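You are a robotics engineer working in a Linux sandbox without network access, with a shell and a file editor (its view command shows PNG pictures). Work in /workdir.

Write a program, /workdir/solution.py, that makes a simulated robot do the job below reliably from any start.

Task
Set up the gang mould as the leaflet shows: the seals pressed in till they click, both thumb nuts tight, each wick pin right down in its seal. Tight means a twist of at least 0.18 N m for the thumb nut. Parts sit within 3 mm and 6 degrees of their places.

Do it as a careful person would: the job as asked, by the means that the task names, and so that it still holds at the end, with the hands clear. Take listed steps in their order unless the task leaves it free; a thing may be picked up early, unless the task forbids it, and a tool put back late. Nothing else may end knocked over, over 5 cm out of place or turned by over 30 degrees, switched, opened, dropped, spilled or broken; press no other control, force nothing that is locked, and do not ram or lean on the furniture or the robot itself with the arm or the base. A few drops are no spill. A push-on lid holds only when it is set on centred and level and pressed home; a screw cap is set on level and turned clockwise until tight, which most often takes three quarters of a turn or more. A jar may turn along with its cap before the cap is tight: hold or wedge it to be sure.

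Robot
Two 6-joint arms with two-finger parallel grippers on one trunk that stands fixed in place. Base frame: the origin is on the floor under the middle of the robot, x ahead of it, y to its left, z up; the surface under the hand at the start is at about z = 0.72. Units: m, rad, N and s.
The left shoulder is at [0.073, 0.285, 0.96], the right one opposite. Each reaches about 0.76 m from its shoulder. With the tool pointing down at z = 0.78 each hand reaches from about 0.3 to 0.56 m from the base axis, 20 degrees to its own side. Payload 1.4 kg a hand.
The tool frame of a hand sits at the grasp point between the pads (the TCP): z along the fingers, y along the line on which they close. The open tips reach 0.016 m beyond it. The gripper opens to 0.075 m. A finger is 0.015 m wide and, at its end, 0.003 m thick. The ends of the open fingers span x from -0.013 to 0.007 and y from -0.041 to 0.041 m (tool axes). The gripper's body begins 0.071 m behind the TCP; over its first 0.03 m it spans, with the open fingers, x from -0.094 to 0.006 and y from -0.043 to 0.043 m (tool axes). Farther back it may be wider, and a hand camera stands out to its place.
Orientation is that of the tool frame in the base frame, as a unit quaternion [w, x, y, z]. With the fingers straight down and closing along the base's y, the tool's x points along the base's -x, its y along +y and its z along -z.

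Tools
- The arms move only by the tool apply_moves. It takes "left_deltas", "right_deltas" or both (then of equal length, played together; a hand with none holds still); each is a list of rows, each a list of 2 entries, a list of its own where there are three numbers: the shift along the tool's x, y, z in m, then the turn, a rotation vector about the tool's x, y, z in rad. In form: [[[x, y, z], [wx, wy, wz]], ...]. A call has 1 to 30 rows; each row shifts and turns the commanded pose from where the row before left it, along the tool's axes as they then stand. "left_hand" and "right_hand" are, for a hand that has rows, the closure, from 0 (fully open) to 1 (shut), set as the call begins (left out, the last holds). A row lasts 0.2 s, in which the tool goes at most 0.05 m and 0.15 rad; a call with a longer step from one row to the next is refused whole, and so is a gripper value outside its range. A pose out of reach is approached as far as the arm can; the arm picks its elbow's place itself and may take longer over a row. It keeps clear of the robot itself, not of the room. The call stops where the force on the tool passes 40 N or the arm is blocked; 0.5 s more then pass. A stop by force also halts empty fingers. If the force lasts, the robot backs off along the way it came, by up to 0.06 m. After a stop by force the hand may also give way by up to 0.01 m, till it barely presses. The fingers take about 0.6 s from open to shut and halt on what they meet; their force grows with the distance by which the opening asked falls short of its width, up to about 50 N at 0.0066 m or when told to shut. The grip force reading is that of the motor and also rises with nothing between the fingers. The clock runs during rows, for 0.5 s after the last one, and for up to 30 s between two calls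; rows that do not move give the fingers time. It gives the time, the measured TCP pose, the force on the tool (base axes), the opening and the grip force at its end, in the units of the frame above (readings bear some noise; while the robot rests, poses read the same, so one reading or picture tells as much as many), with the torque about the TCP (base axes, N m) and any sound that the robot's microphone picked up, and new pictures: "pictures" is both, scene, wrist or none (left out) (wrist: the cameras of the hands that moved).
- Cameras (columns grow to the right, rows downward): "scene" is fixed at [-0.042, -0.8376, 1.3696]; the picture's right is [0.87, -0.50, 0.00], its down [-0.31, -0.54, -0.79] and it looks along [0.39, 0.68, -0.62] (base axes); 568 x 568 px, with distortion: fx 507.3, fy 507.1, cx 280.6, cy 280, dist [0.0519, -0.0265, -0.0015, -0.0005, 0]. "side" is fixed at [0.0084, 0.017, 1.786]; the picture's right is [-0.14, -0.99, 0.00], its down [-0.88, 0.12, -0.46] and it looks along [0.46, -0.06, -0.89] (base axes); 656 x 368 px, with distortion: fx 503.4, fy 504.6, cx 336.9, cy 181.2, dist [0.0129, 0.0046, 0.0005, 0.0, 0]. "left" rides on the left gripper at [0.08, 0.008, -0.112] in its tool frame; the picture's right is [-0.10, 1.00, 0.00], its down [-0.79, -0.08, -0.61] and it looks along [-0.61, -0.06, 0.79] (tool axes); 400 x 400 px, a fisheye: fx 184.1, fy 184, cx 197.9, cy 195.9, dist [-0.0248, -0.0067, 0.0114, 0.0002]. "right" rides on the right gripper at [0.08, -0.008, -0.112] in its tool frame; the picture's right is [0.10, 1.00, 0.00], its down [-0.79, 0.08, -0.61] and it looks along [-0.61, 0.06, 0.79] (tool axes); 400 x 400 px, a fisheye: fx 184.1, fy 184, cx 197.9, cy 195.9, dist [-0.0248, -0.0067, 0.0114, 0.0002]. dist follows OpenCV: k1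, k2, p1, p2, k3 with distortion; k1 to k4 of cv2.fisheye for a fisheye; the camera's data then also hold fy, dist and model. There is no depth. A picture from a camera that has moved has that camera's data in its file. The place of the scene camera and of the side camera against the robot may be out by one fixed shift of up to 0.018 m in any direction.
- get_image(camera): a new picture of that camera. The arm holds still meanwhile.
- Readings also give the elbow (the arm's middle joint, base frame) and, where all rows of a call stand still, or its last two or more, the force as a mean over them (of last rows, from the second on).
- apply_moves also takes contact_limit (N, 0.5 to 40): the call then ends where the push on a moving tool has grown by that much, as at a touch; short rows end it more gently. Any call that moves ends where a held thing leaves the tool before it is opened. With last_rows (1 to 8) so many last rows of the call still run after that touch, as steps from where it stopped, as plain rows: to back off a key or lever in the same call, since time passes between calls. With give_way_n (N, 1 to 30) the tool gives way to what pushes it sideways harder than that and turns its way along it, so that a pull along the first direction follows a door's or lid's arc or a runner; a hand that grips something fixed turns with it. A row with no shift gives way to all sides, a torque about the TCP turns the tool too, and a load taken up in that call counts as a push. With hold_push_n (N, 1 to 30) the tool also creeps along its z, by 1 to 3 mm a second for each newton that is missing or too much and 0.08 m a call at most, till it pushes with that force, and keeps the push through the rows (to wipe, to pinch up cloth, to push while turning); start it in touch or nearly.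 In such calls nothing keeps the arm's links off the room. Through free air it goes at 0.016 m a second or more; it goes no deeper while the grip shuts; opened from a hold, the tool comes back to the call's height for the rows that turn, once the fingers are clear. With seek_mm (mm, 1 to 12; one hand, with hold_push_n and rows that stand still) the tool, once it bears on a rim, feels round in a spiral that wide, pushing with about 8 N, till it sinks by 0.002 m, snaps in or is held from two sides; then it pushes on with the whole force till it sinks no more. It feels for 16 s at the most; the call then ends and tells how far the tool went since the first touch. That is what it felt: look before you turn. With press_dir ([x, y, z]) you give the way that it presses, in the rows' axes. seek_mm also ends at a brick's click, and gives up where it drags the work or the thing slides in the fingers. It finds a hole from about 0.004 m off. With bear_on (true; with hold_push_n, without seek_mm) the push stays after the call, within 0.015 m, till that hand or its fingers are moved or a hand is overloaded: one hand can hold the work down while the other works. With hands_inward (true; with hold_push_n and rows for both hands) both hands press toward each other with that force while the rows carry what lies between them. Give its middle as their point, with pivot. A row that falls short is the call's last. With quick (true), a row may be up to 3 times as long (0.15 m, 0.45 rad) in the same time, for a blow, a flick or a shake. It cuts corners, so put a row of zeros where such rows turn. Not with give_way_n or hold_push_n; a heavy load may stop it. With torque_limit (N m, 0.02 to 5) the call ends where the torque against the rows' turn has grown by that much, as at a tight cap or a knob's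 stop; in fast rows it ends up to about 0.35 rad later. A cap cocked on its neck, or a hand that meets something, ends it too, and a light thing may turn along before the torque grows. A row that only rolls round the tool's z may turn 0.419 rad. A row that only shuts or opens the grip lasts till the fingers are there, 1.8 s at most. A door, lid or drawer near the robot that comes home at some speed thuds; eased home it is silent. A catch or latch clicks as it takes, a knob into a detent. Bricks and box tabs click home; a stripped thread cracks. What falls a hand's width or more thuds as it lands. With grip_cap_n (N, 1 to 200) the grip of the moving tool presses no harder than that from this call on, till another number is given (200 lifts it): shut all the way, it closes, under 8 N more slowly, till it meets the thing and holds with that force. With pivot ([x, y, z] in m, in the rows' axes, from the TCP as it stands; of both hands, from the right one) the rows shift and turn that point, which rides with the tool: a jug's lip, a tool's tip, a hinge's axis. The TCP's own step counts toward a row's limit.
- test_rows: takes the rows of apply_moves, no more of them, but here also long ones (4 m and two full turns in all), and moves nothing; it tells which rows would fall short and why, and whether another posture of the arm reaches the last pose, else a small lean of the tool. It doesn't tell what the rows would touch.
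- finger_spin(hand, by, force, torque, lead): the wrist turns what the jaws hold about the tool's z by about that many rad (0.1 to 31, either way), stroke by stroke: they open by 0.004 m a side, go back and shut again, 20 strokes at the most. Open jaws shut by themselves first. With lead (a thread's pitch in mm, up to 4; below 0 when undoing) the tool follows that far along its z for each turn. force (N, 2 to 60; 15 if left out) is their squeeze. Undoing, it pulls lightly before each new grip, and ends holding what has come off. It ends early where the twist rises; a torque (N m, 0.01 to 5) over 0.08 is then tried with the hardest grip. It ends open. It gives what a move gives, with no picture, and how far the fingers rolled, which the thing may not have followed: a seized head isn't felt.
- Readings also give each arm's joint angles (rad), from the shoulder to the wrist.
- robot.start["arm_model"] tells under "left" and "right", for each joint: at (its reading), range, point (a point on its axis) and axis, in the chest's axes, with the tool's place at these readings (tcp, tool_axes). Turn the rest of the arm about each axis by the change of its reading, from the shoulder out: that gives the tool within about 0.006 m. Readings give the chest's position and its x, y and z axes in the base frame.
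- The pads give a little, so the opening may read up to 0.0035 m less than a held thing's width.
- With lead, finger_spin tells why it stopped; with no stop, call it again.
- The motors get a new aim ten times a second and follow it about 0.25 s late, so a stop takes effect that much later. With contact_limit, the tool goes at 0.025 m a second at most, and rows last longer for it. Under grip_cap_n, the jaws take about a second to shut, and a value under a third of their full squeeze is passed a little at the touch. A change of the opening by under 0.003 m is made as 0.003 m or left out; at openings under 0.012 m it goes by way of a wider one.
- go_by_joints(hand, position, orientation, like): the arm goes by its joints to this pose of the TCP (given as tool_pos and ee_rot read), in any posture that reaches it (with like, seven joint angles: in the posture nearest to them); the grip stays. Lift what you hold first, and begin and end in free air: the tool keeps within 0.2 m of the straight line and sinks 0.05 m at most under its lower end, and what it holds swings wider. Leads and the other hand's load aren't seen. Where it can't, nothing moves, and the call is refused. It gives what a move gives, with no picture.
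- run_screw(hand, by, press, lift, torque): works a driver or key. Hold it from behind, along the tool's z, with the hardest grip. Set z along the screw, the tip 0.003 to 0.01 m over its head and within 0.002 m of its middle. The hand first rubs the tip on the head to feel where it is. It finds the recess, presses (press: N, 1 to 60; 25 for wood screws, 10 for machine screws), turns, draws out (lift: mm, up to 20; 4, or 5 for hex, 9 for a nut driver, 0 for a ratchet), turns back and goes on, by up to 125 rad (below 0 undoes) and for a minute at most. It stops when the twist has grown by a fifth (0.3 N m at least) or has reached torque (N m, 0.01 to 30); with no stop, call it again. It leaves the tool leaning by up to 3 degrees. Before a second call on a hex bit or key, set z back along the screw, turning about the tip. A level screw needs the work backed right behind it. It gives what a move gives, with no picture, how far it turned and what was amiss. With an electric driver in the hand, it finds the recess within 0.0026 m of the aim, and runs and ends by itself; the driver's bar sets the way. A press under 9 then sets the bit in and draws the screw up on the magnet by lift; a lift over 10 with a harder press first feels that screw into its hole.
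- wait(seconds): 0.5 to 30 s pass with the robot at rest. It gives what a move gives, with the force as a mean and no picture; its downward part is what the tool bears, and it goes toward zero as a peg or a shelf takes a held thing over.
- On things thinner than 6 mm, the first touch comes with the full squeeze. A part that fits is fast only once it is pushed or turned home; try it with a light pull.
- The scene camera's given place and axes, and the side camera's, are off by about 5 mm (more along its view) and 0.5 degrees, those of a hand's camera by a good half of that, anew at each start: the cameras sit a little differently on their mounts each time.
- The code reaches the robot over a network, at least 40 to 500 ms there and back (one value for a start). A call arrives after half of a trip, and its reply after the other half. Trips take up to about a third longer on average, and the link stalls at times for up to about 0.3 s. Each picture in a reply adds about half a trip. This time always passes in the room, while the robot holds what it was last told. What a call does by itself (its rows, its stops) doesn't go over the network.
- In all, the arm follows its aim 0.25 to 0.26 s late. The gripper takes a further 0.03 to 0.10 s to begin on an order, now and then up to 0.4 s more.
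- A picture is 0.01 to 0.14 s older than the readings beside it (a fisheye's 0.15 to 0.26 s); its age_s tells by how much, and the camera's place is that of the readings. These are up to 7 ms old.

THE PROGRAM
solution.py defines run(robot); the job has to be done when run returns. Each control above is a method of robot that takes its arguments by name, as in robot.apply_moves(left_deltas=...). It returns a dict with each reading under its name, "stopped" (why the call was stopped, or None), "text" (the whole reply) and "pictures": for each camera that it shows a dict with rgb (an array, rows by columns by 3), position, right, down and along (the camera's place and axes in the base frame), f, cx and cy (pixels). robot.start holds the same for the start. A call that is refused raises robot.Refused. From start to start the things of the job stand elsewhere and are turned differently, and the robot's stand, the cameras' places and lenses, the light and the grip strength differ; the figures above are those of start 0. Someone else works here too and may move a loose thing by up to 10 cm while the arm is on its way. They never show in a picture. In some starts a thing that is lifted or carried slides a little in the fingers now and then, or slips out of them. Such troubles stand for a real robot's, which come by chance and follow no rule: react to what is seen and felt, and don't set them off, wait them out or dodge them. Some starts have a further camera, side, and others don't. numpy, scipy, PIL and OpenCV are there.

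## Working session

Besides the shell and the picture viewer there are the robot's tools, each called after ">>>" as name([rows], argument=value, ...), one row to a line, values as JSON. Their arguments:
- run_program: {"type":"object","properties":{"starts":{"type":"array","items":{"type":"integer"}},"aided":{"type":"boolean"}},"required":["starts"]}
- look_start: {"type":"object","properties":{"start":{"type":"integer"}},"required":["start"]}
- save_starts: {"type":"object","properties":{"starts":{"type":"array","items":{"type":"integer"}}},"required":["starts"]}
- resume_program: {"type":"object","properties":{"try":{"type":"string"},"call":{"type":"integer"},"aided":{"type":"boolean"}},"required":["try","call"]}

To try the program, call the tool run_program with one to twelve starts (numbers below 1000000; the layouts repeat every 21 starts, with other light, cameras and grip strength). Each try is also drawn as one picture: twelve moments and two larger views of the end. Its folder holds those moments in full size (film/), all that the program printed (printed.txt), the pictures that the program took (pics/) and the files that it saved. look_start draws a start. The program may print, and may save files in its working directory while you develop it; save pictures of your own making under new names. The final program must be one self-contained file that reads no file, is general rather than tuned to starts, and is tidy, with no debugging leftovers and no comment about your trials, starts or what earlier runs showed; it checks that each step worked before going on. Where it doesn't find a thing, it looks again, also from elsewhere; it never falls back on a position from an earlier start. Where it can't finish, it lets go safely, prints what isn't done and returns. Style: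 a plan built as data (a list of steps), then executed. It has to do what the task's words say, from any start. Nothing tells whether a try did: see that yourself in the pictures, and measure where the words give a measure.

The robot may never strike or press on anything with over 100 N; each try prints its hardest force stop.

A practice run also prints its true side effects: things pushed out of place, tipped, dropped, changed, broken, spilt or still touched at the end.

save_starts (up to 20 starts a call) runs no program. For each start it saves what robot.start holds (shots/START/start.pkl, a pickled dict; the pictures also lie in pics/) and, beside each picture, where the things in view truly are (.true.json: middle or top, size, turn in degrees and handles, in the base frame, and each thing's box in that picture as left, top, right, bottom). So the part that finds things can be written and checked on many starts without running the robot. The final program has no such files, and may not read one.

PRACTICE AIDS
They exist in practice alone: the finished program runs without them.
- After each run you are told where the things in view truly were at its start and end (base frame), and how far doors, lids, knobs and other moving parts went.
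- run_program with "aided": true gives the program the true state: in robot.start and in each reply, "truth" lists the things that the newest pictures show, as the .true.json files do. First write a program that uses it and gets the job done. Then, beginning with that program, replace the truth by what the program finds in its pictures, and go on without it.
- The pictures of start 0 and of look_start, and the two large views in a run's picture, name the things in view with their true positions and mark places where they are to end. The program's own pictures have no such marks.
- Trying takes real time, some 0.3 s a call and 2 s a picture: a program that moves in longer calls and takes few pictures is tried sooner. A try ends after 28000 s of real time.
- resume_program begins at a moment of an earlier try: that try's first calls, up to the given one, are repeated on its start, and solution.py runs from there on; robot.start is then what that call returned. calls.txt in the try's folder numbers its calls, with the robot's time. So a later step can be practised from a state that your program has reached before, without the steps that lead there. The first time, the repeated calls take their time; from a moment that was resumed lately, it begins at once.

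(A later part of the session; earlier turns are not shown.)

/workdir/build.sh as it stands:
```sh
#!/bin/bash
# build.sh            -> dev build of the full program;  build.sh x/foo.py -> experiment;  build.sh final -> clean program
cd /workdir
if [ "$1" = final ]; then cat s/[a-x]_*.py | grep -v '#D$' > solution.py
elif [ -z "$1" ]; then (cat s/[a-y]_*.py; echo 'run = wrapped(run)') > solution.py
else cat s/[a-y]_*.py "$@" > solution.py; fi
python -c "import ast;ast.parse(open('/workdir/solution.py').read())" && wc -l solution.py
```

```bash
cd /workdir && cat s/e_finding.py s/f_paths.py s/g_bench.py
```

```text
# ---------------------------------------------------------------- finding things

CELL = 2 * MM
GRID = np.stack(np.meshgrid(np.arange(0.15, 0.85, CELL), np.arange(-0.68, 0.62, CELL), indexing="ij"), -1)


def top_view(view, z):
    """The picture laid onto a level plane, and which of its cells the picture shows."""
    pixels = view.project(np.concatenate([GRID, np.full(GRID.shape[:2] + (1,), z)], -1))
    return view.sample(pixels), view.shows(pixels)


def find_plate(views):
    """A first pose of the plate on its rest: the blue strip that most views agree on."""
    votes, seen = np.zeros(GRID.shape[:2], np.float32), np.ones(GRID.shape[:2], np.float32)
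    for view in views:
        colours, shown = top_view(view, PLATE_REST + 0.008)
        votes += shown & (colours @ BLUISH > 15)
        seen += shown
    best = (0, None)
    for yaw in np.arange(-40, 41, 2) * DEG:
        offsets = np.stack(np.meshgrid(*[np.arange(-90, 91) * CELL] * 2, indexing="ij"), -1)
        local = offsets @ turn(2, yaw)[:2, :2]
        strip = np.exp(-(local[..., 0] / 0.03) ** 2) * (abs(local[..., 1]) < 0.165)
        score = cv2.filter2D(votes / seen, -1, strip / strip.sum(), borderType=cv2.BORDER_CONSTANT)
        if score.max() > best[0]:
            best = score.max(), standing(*GRID.reshape(-1, 2)[score.argmax()], PLATE_REST, yaw)
    if best[0] < 0.1:
        raise Trouble("the plate is not in view")
    return best[1]


def find_base(views, plate):
    """The grey strip that lies beside the plate."""
    trials = plate @ standing(*np.array(list(product(np.arange(-0.1, 0.28, 0.005), np.arange(-0.1, 0.11, 0.02),
                                                     [TABLE - PLATE_REST], np.arange(-12, 13, 4) * DEG))).T)
    trials = trials[abs(carry(inv(plate), place_of(trials))[:, 0]) > 0.06]
    pose = trials[contrast(views, BASE, trials, 5 * MM, 40).argmax()]
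    trials = pose @ standing(*np.array(list(product(np.arange(-4, 5, 2) * MM, np.arange(-60, 61, 3) * MM, [0],
                                                    np.arange(-3, 4) * DEG))).T)
    pose = trials[contrast(views, BASE, trials).argmax()]
    match = fit(views, [(BASE, pose)], spread(0.005, 1e-5, 1e-5, 0.02), (3, 2, 1.5, 1, 1))
    if match.support < 0.3:
        raise Trouble("the base is not in view")
    return match.pose


def aim_roughly(view, shape, pose):
    """Turns a view's camera so that the shape lands on its image."""
    for reach, step, width in ((8, 1.0, 5 * MM), (1, 0.5, 3 * MM)):
        angles = np.arange(-reach, reach + 0.1, step) * DEG
        turns = rigid([[0, 0, 0, a, b, 0] for a, b in product(angles, angles)])
        best = contrast([view], shape, view.pose @ turns @ inv(view.pose) @ pose, width).argmax()
        view.pose = view.pose @ inv(turns[best])


def sight(view, landmarks, slack, scales, blockers=()):
    """Corrects a view's camera pose by the landmarks in it; `slack` is how far it may be out (m, rad)."""
    match = fit([view], landmarks, spread(slack[0], slack[0], slack[1], slack[1]), scales, view.pose, blockers)
    if match.support < 0.4 or match.count * match.support < 40:
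        return None
    view.pose = view.pose @ inv(match.pose) @ view.pose
    return match


def calibrate(arm, views, landmarks, rough):
    """Calibrates an arm by views of landmarks, and gives the views their true poses."""
    arm.sightings = []
    for view in views:
        view.pose = arm.camera(view.q)
        if rough:
            aim_roughly(view, *landmarks[0])
        match = sight(view, landmarks, (0.01, 0.04), (6, 5, 4, 3, 2, 1.5, 1) if rough else (3, 2, 1.5, 1, 1))
        if match:
            arm.sightings.append((view.q, view.pose, match.covariance))
    if len(arm.sightings) < 3:
        raise Trouble(f"the {arm.side} camera does not show the mould well enough")
    arm.calibrate()
    for view in views:
        view.pose = arm.camera(view.q)
        sight(view, landmarks, (0.001, 0.002), (2, 1.5, 1), ())


def find_leaflet(views, base):
    """The white card that leans behind the base."""
    pose = base
    for xs, ys, yaws, reach in ((np.arange(50, 240, 8), np.arange(-150, 151, 15), np.arange(-15, 16, 3), 8 * MM),
                                (np.arange(-8, 9, 2), np.arange(-15, 16, 3), np.arange(-2, 3), 3 * MM)):
        trials = pose @ standing(*np.array(list(product(xs * MM, ys * MM, [0], yaws * DEG))).T)
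        pose = trials[contrast(views, LEAFLET, trials @ LEAFLET_LEAN, reach, 40).argmax()]
    return pose @ LEAFLET_LEAN


def redness(r, g, b):
    return (r - g - 0.45) / 0.3


def greenness(r, g, b):
    return (g - np.maximum(r, b) - 0.02) / 0.1


def brassiness(r, g, b):
    return (g - b - 0.3) / 0.6


def darkness(r, g, b):
    return 5.0 - np.maximum(np.maximum(r, g), b)


def ring_mean(image, radii):
    cells = int(radii[1] / CELL) + 1
    distance = norm(np.stack(np.meshgrid(*[np.arange(-cells, cells + 1) * CELL] * 2), -1))
    ring = ((distance >= radii[0]) & (distance < radii[1])).astype(np.float32)
    return cv2.filter2D(image.astype(np.float32), -1, ring / ring.sum(), borderType=cv2.BORDER_CONSTANT)


def spot_map(views, colour, z, inner, outer):
    """For each cell, how clearly the views show a round spot of a colour at that height."""
    total, weight = 0, 0.15
    for view in views:
        picture, shown = top_view(view, z)
        marked = np.clip(colour(*np.moveaxis(np.log(np.maximum(picture, 0) + 8), -1, 0)), 0, 1) * shown
        seen_in, seen_out = ring_mean(shown, inner), ring_mean(shown, outer)
        trust = (seen_in > 0.8) * (seen_out > 0.6) / (1 + (norm(GRID - view.eye[:2]) / (view.eye[2] - z)) ** 2)
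        spot = ring_mean(marked, inner) / (seen_in + 1e-6) - 1.3 * ring_mean(marked, outer) / (seen_out + 1e-6)
        total, weight = total + trust * spot, weight + trust
    return total / weight


def best_spots(scores, count, floor):
    scores, spots = scores.copy(), []
    while len(spots) < count and scores.max() > floor:
        spots.append(GRID.reshape(-1, 2)[scores.argmax()])
        scores[norm(GRID - spots[-1]) < 0.033] = 0
    return spots


def find_rack(scores):
    """The place where four pin heads stand in a row."""
    best = (0, None)
    for yaw in np.arange(-30, 31) * DEG:
        holes = carry(turn(2, yaw), RACK_HOLES[:, None] * Y)[:, :2] / CELL
        row = np.min([cv2.warpAffine(scores, np.array([[1, 0, -j], [0, 1, -i]]), scores.shape[::-1]) for i, j in holes], 0)
        if row.max() > best[0]:
            best = row.max(), standing(*GRID.reshape(-1, 2)[row.argmax()], TABLE, yaw)
    if best[0] < 0.2:
        raise Trouble("the pins are not in view")
    return best[1]


# ---------------------------------------------------------------- keeping clear of things


def load_balls(shape, in_hand):
    """Balls that fill a held thing, in the tool's frame."""
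    balls = []
    for _, y, hx, hy, radius, z0, z1 in shape.solids:
        size = min(max(radius, hx), max((z1 - z0) / 2, 0.004))
        ring = [(np.cos(a), np.sin(a)) for a in np.arange(8) * np.pi / 4] if radius > size else [(0, 0)]
        spots = [(u * (radius - size), y + v * (radius - size)) for u, v in ring] if radius else \
            product((size - hx, hx - size), np.linspace(size - hy, hy - size, 20))
        heights = np.linspace(z0 + size, z1 - size, int((z1 - z0) / max(size, 0.01) + 0.7) or 1)
        balls += [[*carry(in_hand, [*spot, z]), size] for spot in spots for z in heights]
    return np.array(balls)


def clearance(tools, balls, things):
    """The least gap between balls that ride on each tool pose and the table or the (shape, pose) pairs."""
    centres = carry(np.nan_to_num(tools), balls[:, :3])
    gaps = np.minimum((centres[..., 2] - TABLE - balls[:, 3]).min(-1) + 0.004, 0.05)
    for shape, pose in things:
        local = carry(inv(pose), centres)
        reach = abs(shape.solids[:, :2]) + shape.solids[:, 2:4] + shape.solids[:, 4:5]
        near = (abs(local[..., :2]) < reach.max(0) + balls[:, 3:] + 0.05).all(-1)
        gap = np.full(near.shape, 0.05)
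        gap[near] = shape.distance(local[near])
        gaps = np.minimum(gaps, np.where(near, gap - balls[:, 3], 0.05).min(-1))
    return gaps


def line(start, end, count=12):
    """Tool poses on the straight way between two poses."""
    part = np.linspace(0, 1, count + 1)[1:, None]
    poses = start @ rigid(part * six_of(inv(start) @ end) * [0, 0, 0, 1, 1, 1])
    poses[:, :3, 3] = place_of(start) + part * (place_of(end) - place_of(start))
    return poses


def find_way(arm, goal, balls, things):
    """Joint angles of a short way from the arm's aim to the goal that keeps clear of the things.

    Ways grow out from both ends, first upward and then at random, till two of them can be joined.
    """
    def gaps(path):
        return clearance(arm.tool(path), balls, things)

    def length(path):
        return norm(np.diff(place_of(forward(arm.side, path)), axis=0)).sum() + 0.15 * abs(np.diff(path, axis=0)).max(1).sum()

    def leg(a, b):
        return np.linspace(a, b, int(length(np.array([a, b])) / 0.008) + 2)

    def clear(path, care):
        near_ends = [0.7 * max(gap, 0.0) - 0.002 * (gap < 0.002) + 0.25 * care * norm(place_of(forward(arm.side, path) - pose))
                     for gap, pose in zip(end_gaps, end_poses)]
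        return (arm.room(path).min() >= least_room
                and (gaps(path) >= np.minimum(np.minimum(*near_ends), 0.015 * care) + min(end_gaps.min(), 0)).all())

    def upward(q):
        pose = forward(arm.side, q)
        inward = (SHOULDER[arm.side] - place_of(pose)) * [1, 1, 0]
        for up, back in list(product((0, 0.025, 0.05, 0.08, 0.12, 0.17), (0, 0.1, 0.25, 0.4)))[1:]:
            stop = inverse(arm.side, shift(up * Z + back * inward) @ pose)
            yield stop if arm.room(stop) > 0.02 else inverse(arm.side, shift(back * inward) @ pose) - [0, 2 * up, 0, 0, 0, 0]

    def random_stop(q):
        six = dice.normal(size=6) * [1, 1, 1, 4, 4, 4] * dice.uniform(0.01, 0.05)
        return inverse(arm.side, shift(0.01 * Z) @ forward(arm.side, q) @ rigid(six))

    ends = np.array([arm.aim, goal])
    end_poses, end_gaps, least_room = forward(arm.side, ends), gaps(ends), min(0.01, arm.room(ends).min()) - 1e-6
    if clear(leg(*ends), 1):
        return leg(*ends)
    dice, trees = np.random.default_rng(0), [[end[None]] for end in ends]
    for stage, care in enumerate(np.r_[np.linspace(1, 0.35, 5), [0.35] * 5]):
        for tree in trees:
            ways = [tree[int(len(tree) * dice.random() ** 2)] for _ in range(40)]
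            stops = [(way, random_stop(way[-1])) for way in ways] if stage else product(tree[:1], upward(tree[0][-1]))
            tree += [np.vstack([way, leg(way[-1], stop)]) for way, stop in stops
                     if arm.room(stop) > 0.01 and clear(leg(way[-1], stop), care)]
            tips = np.array([way[-1] for way in tree])
            tree[:] = [tree[i] for i in np.argsort(-gaps(tips) - 0.2 * arm.tool(tips)[:, 2, 3])]
        pairs = product(*[tree[:10] if stage else tree for tree in trees])
        for first, last in sorted(pairs, key=lambda pair: length(np.vstack([pair[0], pair[1][::-1]]))):
            middle = leg(first[-1], last[-1])
            if clear(middle[::4], care) and clear(middle, care):
                note('way', stage) if stage else None  #D
                return np.vstack([first, middle, last[::-1]])
    raise Trouble(f"there is no free way for the {arm.side} hand")


# ---------------------------------------------------------------- the bench and what stands on it


BACK_OFF = 0.04
HAND = Shape([block(0.1, 0.05, -0.25, 0.02)])
PITCHES = np.arange(-25, 66, 5) * DEG
YAWS = np.arange(-140, 141, 10) * DEG


def grips(height, yaws=(0,), places=(0,)):
    """Poses in the tool's frame of a part that is gripped at that height, for each lean of the hand."""
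    return inv([shift([0, y, height]) @ leaning(yaw, pitch) @ shift(-TIP)
                for yaw, y, pitch in product(yaws, places, PITCHES)])


@dataclass(eq=False)
class Kind:
    """A kind of part: how it is found, gripped and seated."""
    name: str
    shape: Shape
    spot: tuple  # colour, height, and the radii of the spot and of its surround
    holds: np.ndarray
    width: float  # across the fingers
    squeeze: float
    seat: float  # height of its foot in the mould
    entry: float  # length of the straight way down into its seat
    exit: float = 0.012  # length of the straight way up from where it waits
    weight: float = 0.1
    yaws: tuple = tuple(YAWS)  # turns about its axis that leave it the same
    squashes: tuple = (1.0,)  # shares of its width that may be left in the grip


@dataclass(eq=False)
class Part:
    kind: Kind
    pose: np.ndarray
    seated: bool = False

    @property
    def body(self):
        return self.kind.shape, self.pose


SEALS = Kind("seal", SEAL, (redness, 0.013, (0, 0.014), (0.024, 0.034)), grips(0.015), 0.031, 16, 0.012, 0.004,
             squashes=(1.0, 0.95, 0.9, 0.85))
TUBES = Kind("tube", TUBE, (darkness, 0.104, (0, 0.013), (0.018, 0.026)), grips(0.085), 0.038, 200, 0.02, 0.0105,
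             weight=1.3)
PLATES = Kind("plate", PLATE, (), grips(0.002, (-90 * DEG, 90 * DEG), (-0.027, 0, 0.027)), 0.056, 200, 0.096, 0.0375,
              weight=2.7, yaws=(0.0,))
NUTS = Kind("nut", NUT, (brassiness, 0.015, (0.004, 0.013), (0.021, 0.03)), grips(0.012), 0.029, 25, 0.104, 0.0295,
            weight=0.7)
CAPS = Kind("cap", CAP, (greenness, 0.013, (0.01, 0.022), (0.03, 0.04)), grips(0.0075), 0.046, 20, 0.1165, 0.0075)
PINS = Kind("pin", PIN, (darkness, 0.141, (0, 0.006), (0.012, 0.02)), grips(0.1335), 0.012, 40, 0.015, 0.1205, 0.05)

PARK = (0.27, 0.36, 0.98, 0, 0)  # x, y, z, yaw and pitch (degrees) of the left hand; the right is its mirror image
LOOKOUTS = [(0.36, 0.32, 0.95, 0, -5), (0.48, 0.36, 0.96, 10, 20), (0.46, 0.26, 0.95, -45, 15),
            (0.42, 0.10, 0.94, -80, 10), (0.38, -0.04, 0.94, -45, 18), (0.33, 0.04, 0.94, -25, -3),
            (0.47, 0.07, 0.94, -10, 22), (0.40, 0.14, 0.95, 25, 10)]


def posture(arm, x, y, z, yaw, pitch):
    s = np.sign(SHOULDER[arm.side][1])
    return inverse(arm.side, shift([x, s * y, z]) @ leaning(s * yaw * DEG, pitch * DEG))


class Bench:
    """Both arms, and where everything is as far as the pictures tell."""

    def __init__(self, robot):
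        self.robot = robot
        self.arms = [Arm(robot, side) for side in SHOULDER]
        self.base = self.leaflet = self.rack = self.rest = None
        self.parts = []

    def survey(self):
        """Calibrates both arms and finds everything on the table."""
        views = {}
        for arm in self.arms:
            arm.anchor(posture(arm, *PARK))
        for arm in self.arms:
            views[arm] = []
            for lookout in LOOKOUTS:
                arm.glide([posture(arm, *lookout)])
                views[arm].append(arm.snap())
            arm.glide([posture(arm, *PARK)])
            arm.calibrate_mount(views[arm])
        everything = sum(views.values(), [])
        self.rest = find_plate(everything)
        for rough, arm in product((True, False), self.arms):
            calibrate(arm, views[arm], [(PLATE, self.rest)], rough)
        self.base = find_base(everything, self.rest)
        for arm in self.arms:
            calibrate(arm, views[arm], [(PLATE, self.rest), (BASE, self.base)], False)
        self.leaflet = find_leaflet(everything, self.base)
        self.rack = find_rack(self.spots(everything, PINS))
        self.parts = [Part(PLATES, self.rest)]
        for y in RACK_HOLES:
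            pose = self.rack @ shift([0, y, 0.004])
            match = fit(everything, [(RACKED_PIN, pose)], spread(0.003, 1e-5, 1e-5, 1e-5), (3, 2, 1.5, 1))
            self.parts.append(Part(PINS, match.pose))
        self.find_loose(everything)

    def find_loose(self, views):
        """Finds anew the round parts that stand on the table."""
        held = [arm.part for arm in self.arms]
        for kind, count in ((TUBES, 4), (SEALS, 4), (CAPS, 4), (NUTS, 2)):
            self.parts = [part for part in self.parts if part.kind is not kind or part.seated or part in held]
            missing = count - sum(part.kind is kind for part in self.parts)
            if not missing:
                continue
            found = []
            for xy in best_spots(self.spots(views, kind), missing + 2, 0.15):
                match = fit(views, [(kind.shape, standing(*xy))], spread(0.003, 1e-5, 1e-5, 1e-5), (3, 2, 1.5, 1),
                            blockers=[part.body for part in self.parts])
                note('  found', kind.name, mm(xy), mm(place_of(match.pose)[:2]), match.count, f2(match.support))  #D
                if match.support > 0.3 and BASE.distance(carry(inv(self.base), place_of(match.pose))) > 0.01:
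                    found.append(Part(kind, match.pose))
            self.parts += found[:missing]

    def look_again(self):
        """Finds the loose parts once more, with every hand that is free."""
        views = []
        for arm in self.arms:
            if not arm.part:
                self.park(self.other(arm))
                arm.open_to(FULL_OPENING)
                for lookout in LOOKOUTS:
                    self.travel(arm, arm.tool(posture(arm, *lookout)))
                    views.append(self.look(arm))
        self.find_loose(views)

    def spots(self, views, kind):
        colour, height, inner, outer = kind.spot
        scores = spot_map(views, colour, TABLE + height, inner, outer).astype(np.float32)
        local = carry(inv(self.base), np.concatenate([GRID, 0 * GRID[..., :1]], -1))
        return scores * ((abs(local[..., 0] - 0.035) < 0.29) & (abs(local[..., 1] - 0.02) < 0.6))

    def other(self, arm):
        return next(a for a in self.arms if a is not arm)

    def fixtures(self):
        return [(BASE, self.base), (LEAFLET, self.leaflet), (RACK, self.rack), (REST, self.rest)]

    def obstacles(self, but=None):
        return self.fixtures() + [part.body for part in self.parts if part is not but]

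    def loose(self, kind):
        return [part for part in self.parts if part.kind is kind and not part.seated]

    def seat(self, kind, y):
        return self.base @ shift([0, y, kind.seat])

    def seated_at(self, seat):
        return next((part for part in self.parts if part.seated and norm(place_of(part.pose - seat)) < 0.005), None)

    def landmarks(self):
        return [(BASE, self.base)] + [part.body for part in self.parts
                                      if part.pose is self.rest or part.seated and part.kind in (PLATES, TUBES, CAPS)]

    def look(self, arm):
        """A picture whose camera pose is pinned to the mould, if enough of the mould shows."""
        view = arm.snap()
        view.mask_hand(arm.mount)
        arm.nearby = np.eye(4)
        view.pose = arm.camera()
        if arm.part:
            arm.part.pose = arm.tool() @ arm.hold
        before = view.pose  #D
        match = sight(view, self.landmarks(), (0.002, 0.006), (3, 2, 1.5, 1, 1), [part.body for part in self.parts])
        note('   look', len(LOG) - 1, match and (match.count, f2(match.support), mm(carry(view.pose @ inv(before), place_of(arm.tool())) - place_of(arm.tool()))))  #D
        if match:
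            arm.sightings.append((view.q, view.pose, match.covariance))
            arm.calibrate()
            arm.nearby = view.pose @ inv(arm.camera())
        keep_view((len(LOG) - 1, {**view.__dict__, 'rgb': cv2.imencode('.png', view.rgb)[1], 'clear': cv2.imencode('.png', view.clear)[1]}, arm.mount, [(p.kind.name, p.pose) for p in self.parts], self.base))  #D
        return view

    def travel(self, arm, tool):
        """Takes the hand, and what it holds, by a free way to a pose."""
        arm.nearby = np.eye(4)
        if arm.room(arm.joints_for(tool)) < -0.07:
            raise Trouble(f"the {arm.side} hand cannot reach")
        balls = hand_balls(max(arm.opening, FULL_OPENING * (1 - arm.closure)))
        if arm.part:
            balls = np.vstack([balls, load_balls(arm.part.kind.shape, arm.hold)])
        things = self.obstacles(arm.part) + [(HAND, self.other(arm).tool())]
        arm.glide(find_way(arm, arm.joints_for(tool), balls, things))

    def park(self, arm):
        arm.nearby = np.eye(4)
        if abs(arm.aim - posture(arm, *PARK)).max() > 0.1:
            self.travel(arm, arm.tool(posture(arm, *PARK)))

    def rate(self, arm, holds, poses, rise, opening, things):
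        """The cost of having a part at each of the poses, for each way of holding it; infinite if impossible."""
        tools = poses[None] @ inv(holds)[:, None]
        stops = np.stack([tools, shift(rise / 2 * Z) @ tools, shift(rise * Z) @ tools, tools @ shift(-BACK_OFF * Z)], 2)
        q = arm.joints_for(stops)
        room = arm.room(q).min(-1)
        costs = np.full(room.shape, np.inf)
        able = room > 0.02
        if able.any():
            balls = hand_balls(opening)
            fingers, bulk = (clearance(stops[able], b, things).min(-1) for b in np.split(balls, [-17]))
            pitch = np.arccos(-tools[able][:, 2, 2])
            costs[able] = np.where((fingers > 0) & (bulk > 0), 0, np.inf) + (
                np.exp(-fingers / 0.003) + 2 * np.exp(-bulk / 0.006) + 2 * np.exp(-room[able] / 0.08)
                + 1.5 * pitch ** 2 + 0.08 * q[able][:, 0, 5] ** 2)
        return costs
```

```bash
cd /workdir && cat s/h_handling.py
```

```text
# ---------------------------------------------------------------- taking and placing

HOVER = 0.005
NUDGES = MM * np.array([[0, 0], [0, 0], [1.2, 0], [-1.2, 0], [0, 1.2], [0, -1.2], [1.5, 1.5], [-1.5, -1.5], [1.5, -1.5],
                        [-1.5, 1.5]])


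@dataclass
class Move:
    """One way to carry a part: by which arm, in which hold, turned how at the start, and to which pose."""
    cost: float
    arm: Arm
    part: Part
    hold: np.ndarray
    yaw: float
    goal: np.ndarray
    final: bool


class Handler(Bench):
    """Takes parts up and brings them to their places."""

    def taking(self, arm, kind, pose, things):
        """The cost of taking a standing part up, or of setting it down, for each hold and turn."""
        return self.rate(arm, kind.holds, pose @ turn(2, kind.yaws), kind.exit, kind.width + 0.016, things)

    def best_move(self, parts, goals):
        """The best way to bring one of the parts to one of the goals: (pose, costs by arm, further cost, final)."""
        kind, moves = parts[0].kind, []
        for arm, part in product(self.arms, parts):
            first = self.taking(arm, kind, part.pose, self.obstacles(part))
            for pose, costs, further, final in goals:
                total = first.min(1) + costs[arm].min(1)
                k = total.argmin()
                moves.append(Move(total[k] + further, arm, part, kind.holds[k], kind.yaws[first[k].argmin()],
                                  pose @ turn(2, kind.yaws[costs[arm][k].argmin()]), final))
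        return min(moves, key=lambda move: move.cost)

    def stopovers(self, kind, seating):
        """Goals on the table from which a hand can bring a part on to its seat."""
        goals = []
        for spot in self.free_spots():
            costs = {arm: self.taking(arm, kind, spot, self.obstacles() + [(MOULD, self.base)]) for arm in self.arms}
            onward = min((costs[arm].min(1) + seating[arm].min(1)).min() for arm in self.arms)
            goals.append((spot, costs, onward + 0.5, False))
        return goals

    def seating(self, kind, seat):
        return {arm: self.rate(arm, kind.holds, seat @ turn(2, kind.yaws), kind.entry + 3 * HOVER, kind.width + 0.005,
                               self.obstacles()) for arm in self.arms}

    def choose(self, kind, seat):
        """The best move that brings a part of this kind to the seat, or to where the other hand can take it."""
        if not self.loose(kind):
            raise Trouble(f"no {kind.name} is in sight")
        seating = self.seating(kind, seat)
        goals = [(seat, seating, 0, True)]
        move = self.best_move(self.loose(kind), goals)
        if move.cost > 2.2 and kind not in (PLATES, PINS):
            move = self.best_move(self.loose(kind), goals + self.stopovers(kind, seating))
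        if move.cost == np.inf:
            raise OutOfReach(f"no hand can bring a {kind.name} to its place")
        return move

    def bring_out(self):
        """Moves the parts that the growing mould would hide from the hands to free places."""
        def cost(part, things):
            return min(self.taking(arm, part.kind, part.pose, things).min() for arm in self.arms)

        lasting = self.fixtures() + [pin.body for pin in self.loose(PINS)]
        for part in self.loose(TUBES) + self.loose(NUTS) + self.loose(CAPS):
            later = cost(part, lasting + [(MOULD, self.base)])
            if later > 1.2 and later > cost(part, lasting) + 0.4:
                move = self.best_move([part], self.stopovers(part.kind, self.seating(part.kind, self.seat(part.kind, 0))))
                note('out', part.kind.name, f2([later, move.cost]), mm(place_of(part.pose)), mm(place_of(move.goal)))  #D
                if move.cost < np.inf:
                    self.pick(move.arm, part, move.hold, move.yaw)
                    self.set_down(move.arm, move.goal)

    def free_spots(self):
        """A few places on the table, within both hands' reach, with nothing near them."""
        cells = np.array(list(product(np.arange(0.28, 0.47, 0.015), np.arange(-0.3, 0.3, 0.015), [TABLE])))
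        gaps = np.min([shape.distance(carry(inv(pose), cells + 0.01 * Z)) for shape, pose in self.obstacles()], 0)
        scores = np.minimum(gaps, 0.07) - 0.1 * abs(cells[:, 1]) - 0.1 * abs(cells[:, 0] - 0.36)
        scores[(gaps < 0.04) | (cells[:, 0] < self.base[0, 3] - 0.22)] = -1
        spots = []
        while len(spots) < 5 and scores.max() > -1:
            spots.append(cells[scores.argmax()])
            scores[norm(cells - spots[-1]) < 0.06] = -1
        return [shift(spot) for spot in spots]

    def others(self, part):
        return [(RACK, self.rack)] * (part.kind is not PINS) + [other.body for other in self.parts if other is not part]

    def locate(self, part, view):
        """Measures a standing part in a close view."""
        slack = spread(0.004, 0.003 if part.kind is PINS else 0.001, 1e-5, 0.01 if part.kind is PLATES else 1e-5)
        shape = RACKED_PIN if part.kind is PINS else part.kind.shape
        match = fit([view], [(shape, part.pose)], slack, (6, 4, 3, 2, 1.5, 1), blockers=self.others(part))
        if part.kind is PINS:
            pull_to_rod_end(view, match, match.pose, PIN_ROOT)
        note('   locate', part.kind.name, match.count, f2(match.support), mm(place_of(match.pose) - place_of(part.pose)))  #D
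        if match.support < 0.45:
            raise Trouble(f"the {part.kind.name} is not where it was")
        part.pose = match.pose

    def measure_hold(self, arm, with_point=False):
        """Measures how the part lies between the fingers. A pin's lean shows only with its point over bare table."""
        view, part = self.look(arm), arm.part
        frame = arm.tool() @ shift(TIP)
        slack = np.diag(np.square([0.0015, 0.0005, 0.0015, 0.008, 0.025, 0.008]))
        if part.kind is PINS:
            slack = np.diag(np.square([0.0004, 0.0005, 0.0004, 0.008, 1e-4, 0.008]))
            slack[:3, :3] += np.outer(arm.hold[:3, 2], arm.hold[:3, 2]) * 0.002 ** 2
        matches = [fit([view], [(part.kind.shape, arm.tool() @ np.diag([1, share, 1, 1]) @ arm.hold)], slack,
                       (4, 3, 2, 1.5, 1), frame, self.others(part)) for share in part.kind.squashes]
        match = max(matches, key=lambda match: match.support)
        note('   hold', match.count, f2([m.support for m in matches]), mm(six_of(inv(frame) @ match.pose)), mm(arm.opening))  #D
        if match.support < 0.4:
            raise Trouble(f"the {part.kind.name} is not seen in the hand")
        match.covariance[4, 4] += 0.03 ** 2
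        if with_point and not pull_to_rod_end(view, match, match.pose @ shift(-TIP) @ arm.hold, PIN_POINT):
            return None
        arm.hold = shift(TIP) @ inv(frame) @ match.pose @ shift(-TIP) @ arm.hold
        part.pose = arm.tool() @ arm.hold
        return view

    def pick(self, arm, part, hold, yaw):
        """Takes a part up; returns the pose that it had."""
        kind = part.kind

        def grasp():
            return part.pose @ turn(2, yaw) @ inv(hold)

        self.park(self.other(arm))
        arm.open_to(kind.width + 0.02)
        self.travel(arm, grasp() @ shift(-BACK_OFF * Z))
        for _ in range(2):
            self.locate(part, self.look(arm))
            arm.slide(grasp())
        arm.settle(grasp(), TIP, 1.2 * MM)
        arm.grip(kind.squeeze)
        note('   gripped', mm(arm.opening), arm.reading[arm.side + '_grasp_force'])  #D
        if abs(arm.opening - kind.width) > 0.006:
            raise Trouble(f"the fingers missed the {kind.name}")
        arm.part, arm.hold = part, hold @ shift(six_of(inv(arm.tool() @ hold) @ part.pose @ turn(2, yaw))[:3])
        arm.hold[1, 3], arm.weight = hold[1, 3], kind.weight
        taken = part.pose @ turn(2, yaw)
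        arm.slide(shift(kind.exit * Z) @ arm.tool())
        self.measure_hold(arm)
        return taken

    def steer(self, arm, pose, tolerance=1.0 * MM):
        """Brings the held part to a pose in free air, by eye."""
        for _ in range(3):
            self.measure_hold(arm)
            miss = place_of(arm.part.pose) - place_of(pose)
            note('   steer', mm(miss), mm(arm.part.pose[:2, 2]))  #D
            if norm(miss * [1, 1, 0.3]) < tolerance:
                break
            arm.slide(pose @ inv(arm.hold))
            arm.settle(pose @ inv(arm.hold), place_of(arm.hold), 0.8 * tolerance, 3)

    def height(self, arm, pose):
        """How far the held part's foot is above a pose."""
        note('   at', mm(carry(arm.tool(), place_of(arm.hold)) - place_of(pose)), mm((arm.tool() @ arm.hold)[:2, 2]), arm.reading[arm.side + '_wrist_force'], mm(arm.opening))  #D
        return (arm.tool() @ arm.hold)[2, 3] - pose[2, 3]

    def enter(self, arm, mouth, bite):
        """Gets the held part's foot that far into the mouth of its seat."""
        self.travel(arm, shift(3 * HOVER * Z) @ mouth @ inv(arm.hold))
        for x, y in NUDGES:
            self.steer(arm, shift([x, y, HOVER]) @ mouth)
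            tool = shift([x, y, -bite]) @ mouth @ inv(arm.hold)
            arm.slide(tool, 0.03)
            self.height(arm, mouth)  #D
            arm.wiggle(arm.joints_for(tool), place_of(arm.hold), 2.0, 1.2)
            if self.height(arm, mouth) < -0.55 * bite:
                return
            arm.glide([arm.joints_for(shift([x, y, HOVER]) @ mouth @ inv(arm.hold))], 0.05)
        raise Trouble(f"the {arm.part.kind.name} does not go into its place")

    def let_go(self, arm, margin=0.008):
        part, arm.weight = arm.part, 0.0
        arm.glide([arm.q])
        part.pose = arm.tool() @ arm.hold
        arm.open_to(arm.opening + margin)
        arm.part = None
        arm.send([STILL] * 2)
        arm.slide(arm.tool() @ shift(-BACK_OFF * Z))

    def set_down(self, arm, goal):
        """Stands the held part on the table."""
        part = arm.part
        self.travel(arm, shift(0.012 * Z) @ goal @ inv(arm.hold))
        self.measure_hold(arm)
        arm.slide(goal @ inv(arm.hold), 0.04)
        arm.press(arm.joints_for(goal @ inv(arm.hold)), place_of(arm.hold), 1.5)
        self.let_go(arm, 0.016)
        part.pose = standing(*place_of(part.pose)[:2])

    def fetch(self, kind, seat):
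        """Gets a part of this kind into a hand that can seat it; returns that arm and the pose to give the part."""
        for arm in self.arms:
            if arm.part and arm.part.kind is kind:
                poses = seat @ turn(2, kind.yaws)
                costs = self.rate(arm, arm.hold[None], poses, kind.entry + HOVER, kind.width + 0.005, self.obstacles(arm.part))
                return arm, poses[costs.argmin()]
        for _ in range(3):
            move = self.choose(kind, seat)
            note('move', kind.name, move.arm.side, f2([move.cost, np.arccos(-move.hold[2, 2]) / DEG, move.yaw / DEG, yaw_of(move.goal) / DEG]), mm(place_of(move.part.pose)), move.final or mm(place_of(move.goal)))  #D
            self.pick(move.arm, move.part, move.hold, move.yaw)
            if move.final:
                return move.arm, move.goal
            self.set_down(move.arm, move.goal)
        raise Trouble(f"no hand can bring a {kind.name} to its place")
```

```bash
cd /workdir && cat s/i_steps.py s/j_plan.py s/y_dev.py; cat tmp/core.py; cat tmp/ed.py
```

```text
# ---------------------------------------------------------------- the steps of the job

NUT_GAP = NUTS.width + 0.012
TIGHT = 0.2  # twist beyond the wrist's own friction


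class Job(Handler):
    """Seats each kind of part in its own way, and checks that it sits."""

    def lower(self, arm, goal, heights):
        """Works the held part down its seat, stop by stop."""
        for height in heights:
            tool = shift(height * Z) @ goal @ inv(arm.hold)
            arm.slide(tool, 0.03)
            for push in (2.0, 3.0, 4.0):
                arm.wiggle(arm.joints_for(tool), place_of(arm.hold), push, 0.5 * push)
                if self.height(arm, goal) < height + 0.003:
                    break
            else:
                raise Trouble(f"the {arm.part.kind.name} sticks on its way down")

    def check(self, arm, part, seat):
        """Looks whether a part that was let go sits in its seat."""
        part.pose, part.seated = seat, False
        view = self.look(arm)
        match = fit([view], [(part.kind.shape, seat)], spread(0.002, 0.002, 0.06, 1e-5), (4, 3, 2, 1.5, 1),
                    blockers=self.others(part))
        note('  seen', part.kind.name, match.count, f2(match.support), mm(six_of(inv(seat) @ match.pose)))  #D
        part.seated = True

    def press_seal(self, y):
        seat = self.seat(SEALS, y)
        arm, goal = self.fetch(SEALS, seat)
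        seal = arm.part
        self.enter(arm, shift(SEALS.entry * Z) @ goal, SEALS.entry)
        q = arm.q
        for force in (18, 22, 26, 30, 33):
            arm.press(q, place_of(arm.hold), force)
            self.height(arm, goal)  #D
            if "heard: snap" in arm.reading["text"]:
                break
        else:
            raise Trouble("the seal does not click")
        self.let_go(arm)
        self.check(arm, seal, seat)

    def stand_tube(self, y):
        seat = self.seat(TUBES, y)
        arm, goal = self.fetch(TUBES, seat)
        tube = arm.part
        self.enter(arm, shift(TUBES.entry * Z) @ goal, 0.008)
        self.lower(arm, goal, [0])
        self.let_go(arm)
        self.check(arm, tube, seat)

    def lay_plate(self, y):
        seat = self.seat(PLATES, y)
        arm, goal = self.fetch(PLATES, seat)
        plate = arm.part
        self.enter(arm, shift(PLATES.entry * Z) @ goal, 0.008)
        self.lower(arm, goal, [0.02, 0.01, 0])
        self.let_go(arm)
        self.check(arm, plate, seat)

    def fasten_nut(self, y):
        seat = self.seat(NUTS, y)
        nut = self.seated_at(seat)
        if nut is None:
            arm, goal = self.fetch(NUTS, seat)
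            nut = arm.part
            self.enter(arm, shift(NUTS.entry * Z) @ goal, 0.008)
            self.lower(arm, goal, [0.015, 0.007])
            self.let_go(arm, 0.01)
            nut.pose, nut.seated = seat, True
        self.check(self.tighten(nut), nut, seat)

    def widest_stroke(self, nut):
        """The arm that can best turn a nut, and its tool's poses over one clockwise stroke."""
        holds, options = grips(0.0145), []
        for arm in self.arms:
            costs = self.rate(arm, holds, nut.pose @ turn(2, YAWS), 0.004, NUT_GAP, self.obstacles(nut))
            for span in range(3, 15):
                worst = np.lib.stride_tricks.sliding_window_view(costs, span + 1, axis=1).max(-1)
                k, first = np.unravel_index(worst.argmin(), worst.shape)
                yaws = np.linspace(YAWS[first + span], YAWS[first], int(span / 1.7) + 2)
                options.append((worst[k, first] + 8 / span, arm, nut.pose @ turn(2, yaws) @ inv(holds[k])))
        cost, arm, tools = min(options, key=lambda option: option[0])
        note('stroke', arm.side, f2(cost), len(tools), f2(np.arccos(-tools[0, 2, 2]) / DEG))  #D
        if cost == np.inf:
            raise Trouble("no hand can turn the nut")
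        return arm, tools

    def twist(self, arm, q, force):
        """One stroke and the way back; returns the twist felt at its end, or NaN if the fingers slid off."""
        if force:
            arm.closure = 1.0
        try:
            arm.play(np.vstack([q[:1]] * 3 + [arm.pressing(q[1:], TIP, -Z)]), grip_cap_n=force or 15, quick=True)
            moment = arm.reading[arm.side + "_moment"][2]
        except Trouble:
            moment = np.nan
        note('   twist', force, len(q), moment, mm(q[-1] - arm.q)[5], mm(arm.opening))  #D
        reached = norm(q - arm.aim).argmin()
        arm.open_to(NUT_GAP)
        arm.play([arm.aim] * (1 + 2 * int(np.isnan(moment))) + list(q[reached::-1]), quick=True)
        return moment

    def tighten(self, nut):
        """Runs a nut down its stud till it resists twice running; returns the arm that did it."""
        arm, tools = self.widest_stroke(nut)
        self.park(self.other(arm))
        arm.open_to(NUT_GAP)
        self.travel(arm, tools[0] @ shift(-BACK_OFF * Z))
        for _ in range(2):
            self.look(arm)
            arm.slide(tools[0])
        long = arm.joints_for(tools)
        short = arm.joints_for(nut.pose @ turn(2, np.linspace(0, -20, 6) * DEG) @ inv(nut.pose) @ tools[0])
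        friction, resisted = self.twist(arm, long, 0), 0
        for _ in range(300 // len(tools)):
            moment = self.twist(arm, short if resisted else long, 15 + 5 * resisted) - friction
            resisted = 0 if moment < TIGHT / 2 else resisted + 1
            if resisted > 1 and moment > TIGHT:
                arm.slide(arm.tool() @ shift(-BACK_OFF * Z))
                return arm
            if resisted > 6:
                break
        raise Trouble("the nut does not go tight")

    def set_cap(self, y):
        seat = self.seat(CAPS, y)
        try:
            arm, goal = self.fetch(CAPS, seat)
        except OutOfReach:
            self.drag_out(self.loose(CAPS)[0])
            arm, goal = self.fetch(CAPS, seat)
        cap = arm.part
        self.enter(arm, shift(CAPS.entry * Z) @ goal, CAPS.entry)
        self.let_go(arm, 0.005)
        self.check(arm, cap, seat)

    def gauge_pin(self, arm):
        """Holds the pin over bare table in front of the rack, to see where its point is."""
        yaw = yaw_of(arm.tool() @ arm.hold)
        for spot in ([-0.12, -0.02, 0.05], [-0.15, -0.06, 0.06], [-0.11, -0.1, 0.045]):
            poses = standing(*carry(self.rack, spot), YAWS)
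            costs = self.rate(arm, arm.hold[None], poses, 0, PINS.width, self.obstacles(arm.part))[0]
            self.travel(arm, poses[(costs + 0.3 * abs(YAWS - yaw)).argmin()] @ inv(arm.hold))
            if self.measure_hold(arm, with_point=True):
                return
        raise Trouble("the pin's point is not seen")

    def thread(self, arm, cap, yaw, depth):
        """Takes the held pin's point that deep into the hub of a cap; returns the pose of the hub's mouth."""
        def mouth():
            return standing(*carry(cap.pose, HUB_TOP * Z), yaw)

        self.travel(arm, shift(3 * HOVER * Z) @ mouth() @ inv(arm.hold))
        self.locate(cap, self.measure_hold(arm))
        arm.slide(shift(HOVER * Z) @ mouth() @ inv(arm.hold))
        self.steer(arm, shift(HOVER * Z) @ mouth(), 1.5 * MM)
        arm.slide(shift(-depth * Z) @ mouth() @ inv(arm.hold), 0.03)

    def push_pin(self, y):
        seat = self.seat(PINS, y)
        cap = self.seated_at(self.seat(CAPS, y))
        arm, goal = self.fetch(PINS, seat)
        pin = arm.part
        self.gauge_pin(arm)
        self.thread(arm, cap, yaw_of(goal), 0.02)
        arm.slide(shift(0.003 * Z) @ goal @ inv(arm.hold), 0.05)
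        q = arm.joints_for(goal @ inv(arm.hold))
        for force in (8, 12, 16):
            arm.press(q, TIP, force)
            if self.height(arm, goal) < 0.0005 and force > 8:
                break
        self.let_go(arm, 0.006)
        self.check(arm, pin, seat)

    def drag_out(self, cap):
        """Gets a cap from behind the pins: hooks it with one of them, drags it round the rack and puts the pin back."""
        x, y, _ = carry(inv(self.rack), place_of(cap.pose))
        corners = np.array([[x, y, 0], [min(x, 0.055), min(y, -0.14), 0], [-0.045, min(y, -0.15), 0]])
        way = carry(self.rack, np.vstack([np.linspace(a, b, 5)[:-1] for a, b in zip(corners, corners[1:])] + [corners[2]]))
        poses = standing(way[:, :1], way[:, 1:2], TABLE + 0.007, YAWS).reshape(-1, 4, 4)
        arm, options = self.arms[1], []
        for pin in self.loose(PINS):
            taking = self.taking(arm, PINS, pin.pose, self.obstacles(pin))
            dragging = self.rate(arm, PINS.holds, poses, 0.027, PINS.width, self.obstacles(pin))
            dragging = dragging.reshape(-1, len(way), len(YAWS)).max(1)
            total = taking.min(1) + dragging.min(1)
            k = total.argmin()
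            options.append((total[k], pin, PINS.holds[k], YAWS[taking[k].argmin()], YAWS[dragging[k].argmin()]))
        cost, pin, hold, taking_yaw, dragging_yaw = min(options, key=lambda option: option[0])
        note('drag', f2([cost, np.arccos(-hold[2, 2]) / DEG, taking_yaw / DEG, dragging_yaw / DEG]), mm(place_of(pin.pose)), mm(corners))  #D
        if cost == np.inf:
            raise Trouble("a cap is out of reach")
        hole = self.pick(arm, pin, hold, taking_yaw)
        self.gauge_pin(arm)
        self.thread(arm, cap, dragging_yaw, HUB_TOP - 0.007)
        for corner in carry(self.rack, corners[1:]):
            arm.slide(standing(*corner[:2], TABLE + 0.007, dragging_yaw) @ inv(arm.hold), 0.05)
        cap.pose = standing(*place_of(arm.tool() @ arm.hold)[:2])
        arm.slide(shift(0.03 * Z) @ arm.tool())
        self.gauge_pin(arm)
        self.rack_pin(arm, hole)

    def rack_pin(self, arm, hole):
        """Stands the held pin in its hole in the rack."""
        pin = arm.part
        mouth = shift(0.037 * Z) @ hole
        self.travel(arm, shift(2 * HOVER * Z) @ mouth @ inv(arm.hold))
        for x, y in NUDGES:
            self.steer(arm, shift([x, y, HOVER]) @ mouth)
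            tool = shift([x, y, -0.012]) @ mouth @ inv(arm.hold)
            arm.slide(tool, 0.03)
            arm.settle(tool, place_of(arm.hold), 2 * MM, 1)
            if self.height(arm, mouth) < -0.005:
                break
            arm.glide([arm.joints_for(shift([x, y, HOVER]) @ mouth @ inv(arm.hold))], 0.05)
        else:
            raise Trouble("the pin does not go back into the rack")
        arm.slide(hole @ inv(arm.hold), 0.04)
        self.height(arm, hole)  #D
        self.let_go(arm)
        pin.pose = hole

    def recover(self):
        """After a trouble: lifts what is still held clear, backs empty hands off, and looks again."""
        for arm in self.arms:
            arm.glide([arm.q])
            if arm.part and abs(arm.opening - arm.part.kind.width) < 0.006:
                top = self.base[2, 3] + arm.part.kind.seat + arm.part.kind.entry + 2 * HOVER
                arm.slide(shift(max(top - (arm.tool() @ arm.hold)[2, 3], 0) * Z) @ arm.tool(), 0.05)
                return
            if abs(arm.aim - posture(arm, *PARK)).max() > 0.1:
                arm.part, arm.weight = None, 0.0
                arm.open_to(arm.opening + 0.01)
                arm.send([STILL] * 2)
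                arm.slide(arm.tool() @ shift(-BACK_OFF * Z))
        self.look_again()


# ---------------------------------------------------------------- the plan

@dataclass
class Step:
    text: str
    action: callable
    arguments: tuple = ()


def for_each(text, action, places):
    return [Step(text.format(number), action, (y,)) for number, y in enumerate(places, 1)]


PLAN = [
    Step("find the mould and its parts", Job.survey),
    Step("bring out the parts that stand behind the mould", Job.bring_out),
    *for_each("press seal {} in till it clicks", Job.press_seal, POCKETS),
    *for_each("stand tube {} on its seal", Job.stand_tube, POCKETS),
    *for_each("lay the clamp plate over the tubes", Job.lay_plate, [0]),
    *for_each("screw thumb nut {} tight", Job.fasten_nut, POSTS),
    *for_each("set cap {} on its tube", Job.set_cap, POCKETS[::-1]),
    *for_each("push wick pin {} down into its seal", Job.push_pin, POCKETS[::-1]),
]
ATTEMPTS = 4


def perform(job, step):
    for attempt in range(ATTEMPTS):
        try:
            if attempt:
                job.recover()
            return step.action(job, *step.arguments)
        except Trouble as trouble:
            print(f"Could not yet {step.text}: {trouble}.")
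            note('TROUBLE', job.robot.n, step.text, trouble)  #D
    raise Trouble(f"could not {step.text}")


def run(robot):
    job, todo = Job(robot), list(PLAN)
    old = resumed(robot)  #D
    if old: job, todo = old, PLAN[old.__dict__.get('done', 2 + sum(p.seated for p in old.parts)):]; job.__class__ = Job  #D
    try:
        while todo:
            perform(job, todo[0])
            todo.pop(0)
            job.done = len(PLAN) - len(todo); checkpoint(job, PLAN[job.done - 1].action.__name__)  #D
    except Trouble as trouble:
        print(f"Stopping: {trouble}. Not done: {'; '.join(step.text for step in todo)}.")
    for arm in job.arms:
        job.park(arm)
# ---- development wrapper
import pickle, io, os, time, traceback
LOG = []
def keep_view(v):
    with open('views.pk', 'ab') as f: pickle.dump(v, f)
def note(*a):
    with open('notes.txt', 'a') as f: print(*a, file=f)
def f2(v): return np.round(np.asarray(v, float), 2).tolist()
def mm(v): return np.round(np.asarray(v) * 1000, 1).tolist()
class Recorder:
    def __init__(s, robot): s.r = robot; s.start = robot.start; s.Refused = robot.Refused; s.n = 0; s.clock = robot.start['clock']; LOG.append(('start', {}, dict(robot.start)))
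    def __getattr__(s, name):
        f = getattr(s.r, name)
        def call(**kw):
            r = f(**kw); s.n += 1; s.clock = r.get('clock', s.clock); LOG.append((name, kw, {k: v for k, v in r.items() if k != 'pictures'}))
            for line in r.get('text', '').split('\n'):
                if not line.startswith(('clock', 'stops so far', 'left_', 'right_', 'chest', 'left joints allow', 'right joints allow')) and line.strip(): note('   !', len(LOG) - 1, line[:260])
            return r
        return call
def _rebuild(name): return object.__new__(globals()[name])
class _P(pickle.Pickler):
    def persistent_id(s, o):
        if isinstance(o, Recorder): return ('robot',)
        if isinstance(o, type) and globals().get(o.__name__) is o and o.__module__ == Arm.__module__: return ('g', o.__name__)
        if o is _rebuild: return ('g', '_rebuild')
        if type(o).__name__ in ('Shape', 'Kind'):
            for k, v in globals().items():
                if v is o: return ('g', k)
    def reducer_override(s, o):
        if type(o).__module__ == Arm.__module__ and globals().get(type(o).__name__) is type(o): return _rebuild, (type(o).__name__,), o.__dict__
        return NotImplemented
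def dump(o, f):
    with open(f, 'wb') as h: _P(h).dump(o)
def undump(f, robot=None):
    class U(pickle.Unpickler):
        def persistent_load(s, i): return robot if i[0] == 'robot' else globals()[i[1]]
    return U(open(f, 'rb')).load()
def checkpoint(job, label):
    rec = job.robot; os.makedirs('ck', exist_ok=True)
    dump((rec.n, job), 'ck/%04d_%.2f_%s.pkl' % (rec.n, rec.clock, label.replace(' ', '-')))
    note('== ck', rec.n, 't', rec.clock, label)
def resumed(rec):
    if rec.start['clock'] == 0: return None
    import glob
    f = open('/workdir/ckpt/use.txt').read().split()
    f = min(f, key=lambda x: abs(float(os.path.basename(x).split('_')[1]) - rec.start['clock']))
    rec.n, job = undump(f, rec); note('resumed', f, rec.start['clock']); return job
def wrapped(main):
    def run(robot):
        rec = Recorder(robot); t = time.time()
        try: main(rec)
        except BaseException: note(traceback.format_exc()); print(traceback.format_exc()[-900:])
        finally: pickle.dump(LOG, open("log.pkl", "wb")); note('real', round(time.time() - t), 'sim', rec.clock, 'calls', rec.n, 'cpu', round(time.process_time()))
    return run
import glob,pickle,sys,os,json,time
for _f in sorted(glob.glob('/workdir/s/[a-x]_*.py')): exec(compile(open(_f).read(),_f,'exec'))
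from PIL import Image
def note(*a): pass
def f2(v): return np.round(np.asarray(v, float), 2).tolist()
def mm(v): return np.round(np.asarray(v) * 1000, 1).tolist()
np.set_printoptions(precision=4,suppress=True,linewidth=200)
def save(a,f='/workdir/tmp/a.png'): Image.fromarray(np.clip(a,0,255).astype(np.uint8)).save(f)
def up(a,k): return cv2.resize(a,None,fx=k,fy=k,interpolation=cv2.INTER_CUBIC)
def tile(ims,cols):
    h=max(i.shape[0] for i in ims); w=max(i.shape[1] for i in ims); rows=(len(ims)+cols-1)//cols
    W=np.zeros((rows*h,cols*w,3),np.uint8)
    for k,i in enumerate(ims): W[k//cols*h:k//cols*h+i.shape[0],k%cols*w:k%cols*w+i.shape[1]]=i
    return W
def read_q(r,side):
    w,x,y,z=r[side+'_ee_rot']; T=shift(r[side+'_tool_pos']); T[:3,:3]=Rotation.from_quat([x,y,z,w]).as_matrix(); return inverse(side,T)
def views_of(run,skip=1):
    out=[];last={}
    for e in pickle.load(open(run+'/log.pkl','rb'))[:]:
        r=e[2]; last={**last,**r}
        if skip: skip-=1; continue
        for n,p in r.get('pictures',{}).items():
            if n in SHOULDER: out.append(View(p,n,read_q(last,n),last[n+'_gripper_width']))
    return out
def pinhole(v,target,half,n=400,things=(),blockers=(),upv=Z):
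    "upright pinhole crop around a point, with model edges drawn"
    z=np.array(target,float)-v.eye; d=norm(z); z/=d; x=np.cross(z,upv); x/=norm(x); y=np.cross(z,x)
    t=half/d*np.linspace(-1,1,n)
    im=np.clip(cv2.remap(v.rgb,v.project(v.eye+z+t[None,:,None]*x+t[:,None,None]*y).astype(np.float32),None,cv2.INTER_LANCZOS4),0,255)
    for shape,pose in things:
        P=visible_edges(v,shape,pose,blockers)[0]-v.eye
        for u in (np.c_[P@x,P@y]/(P@z)[:,None]/(half/d)+1)*(n-1)/2:
            if np.all(abs(u)<1e4): cv2.circle(im,(int(round(u[0]*16)),int(round(u[1]*16))),14,(0,255,255),-1,cv2.LINE_AA,4)
    return im
def loadv(run):
    D,plate,base=pickle.load(open(run+'/views.pkl','rb')); V=[]
    for d in D: v=object.__new__(View); v.__dict__=d; V.append(v)
    return V,plate,base
def truths(s):
    out={}
    for f in glob.glob('/workdir/shots/%d/pics/*.true.json'%(s%21)):
        T=json.load(open(f)); T=T['things'] if isinstance(T,dict) else T
        for t in T: out[(t['name'],tuple(t['centre']))]=t
    return list(out.values())
def gauge(s,plate):
    t=[t for t in truths(s) if t['name']=='clamp plate'][0]
    return plate@inv(standing(*t['centre'][:2],PLATE_REST,(t['yaw']+90)*DEG))
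def loadd(run):
    out={}
    if os.path.exists(run+'/dev.pkl'): rows=pickle.load(open(run+'/dev.pkl','rb'))
    else:
        rows=[]; f=open(run+'/views.pk','rb')
        while f.peek(1):
            r=pickle.load(f)
            for k in ('rgb','clear'): r[1][k]=cv2.imdecode(r[1][k],-1)
            rows.append(r)
    for n,d,mount,parts,base in rows:
        v=object.__new__(View); v.__dict__=d; v.mount=mount; v.parts=parts; v.base=base; v.tool=v.pose@inv(mount); out[n]=v
    return out
SH=dict(seal=SEAL,tube=TUBE,nut=NUT,cap=CAP,pin=PIN,plate=PLATE)
def nearest(v,name):
    tip=carry(v.tool,TIP); return min([p for n,p in v.parts if n==name],key=lambda p:norm(place_of(p)[:2]-tip[:2]))
def sub(f,a,b,n=1):
    f='/workdir/s/'+f; s=open(f).read(); assert s.count(a)>=1,(f,a); open(f,'w').write(s.replace(a,b) if n==0 else s.replace(a,b,n))
def between(f,a,b,new):
    "replaces from the start of a up to (not including) b; b=None: to the end"
    f='/workdir/s/'+f; s=open(f).read(); i=s.index(a); j=len(s) if b is None else s.index(b,i+1); open(f,'w').write(s[:i]+new+s[j:])
```

```bash
cd /workdir && ./build.sh && free -m && nproc && ls runs | tail -5 && df -h . | tail -1
```

```text
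1712 solution.py
               total        used        free      shared  buff/cache   available
Mem:            3984         322        3696          13         179        3662
Swap:              0           0           0
2
013_start9
014_start9
015_start9
016_start9
017_start9
/dev/vda        252G  2.3G   79G   3% /
```

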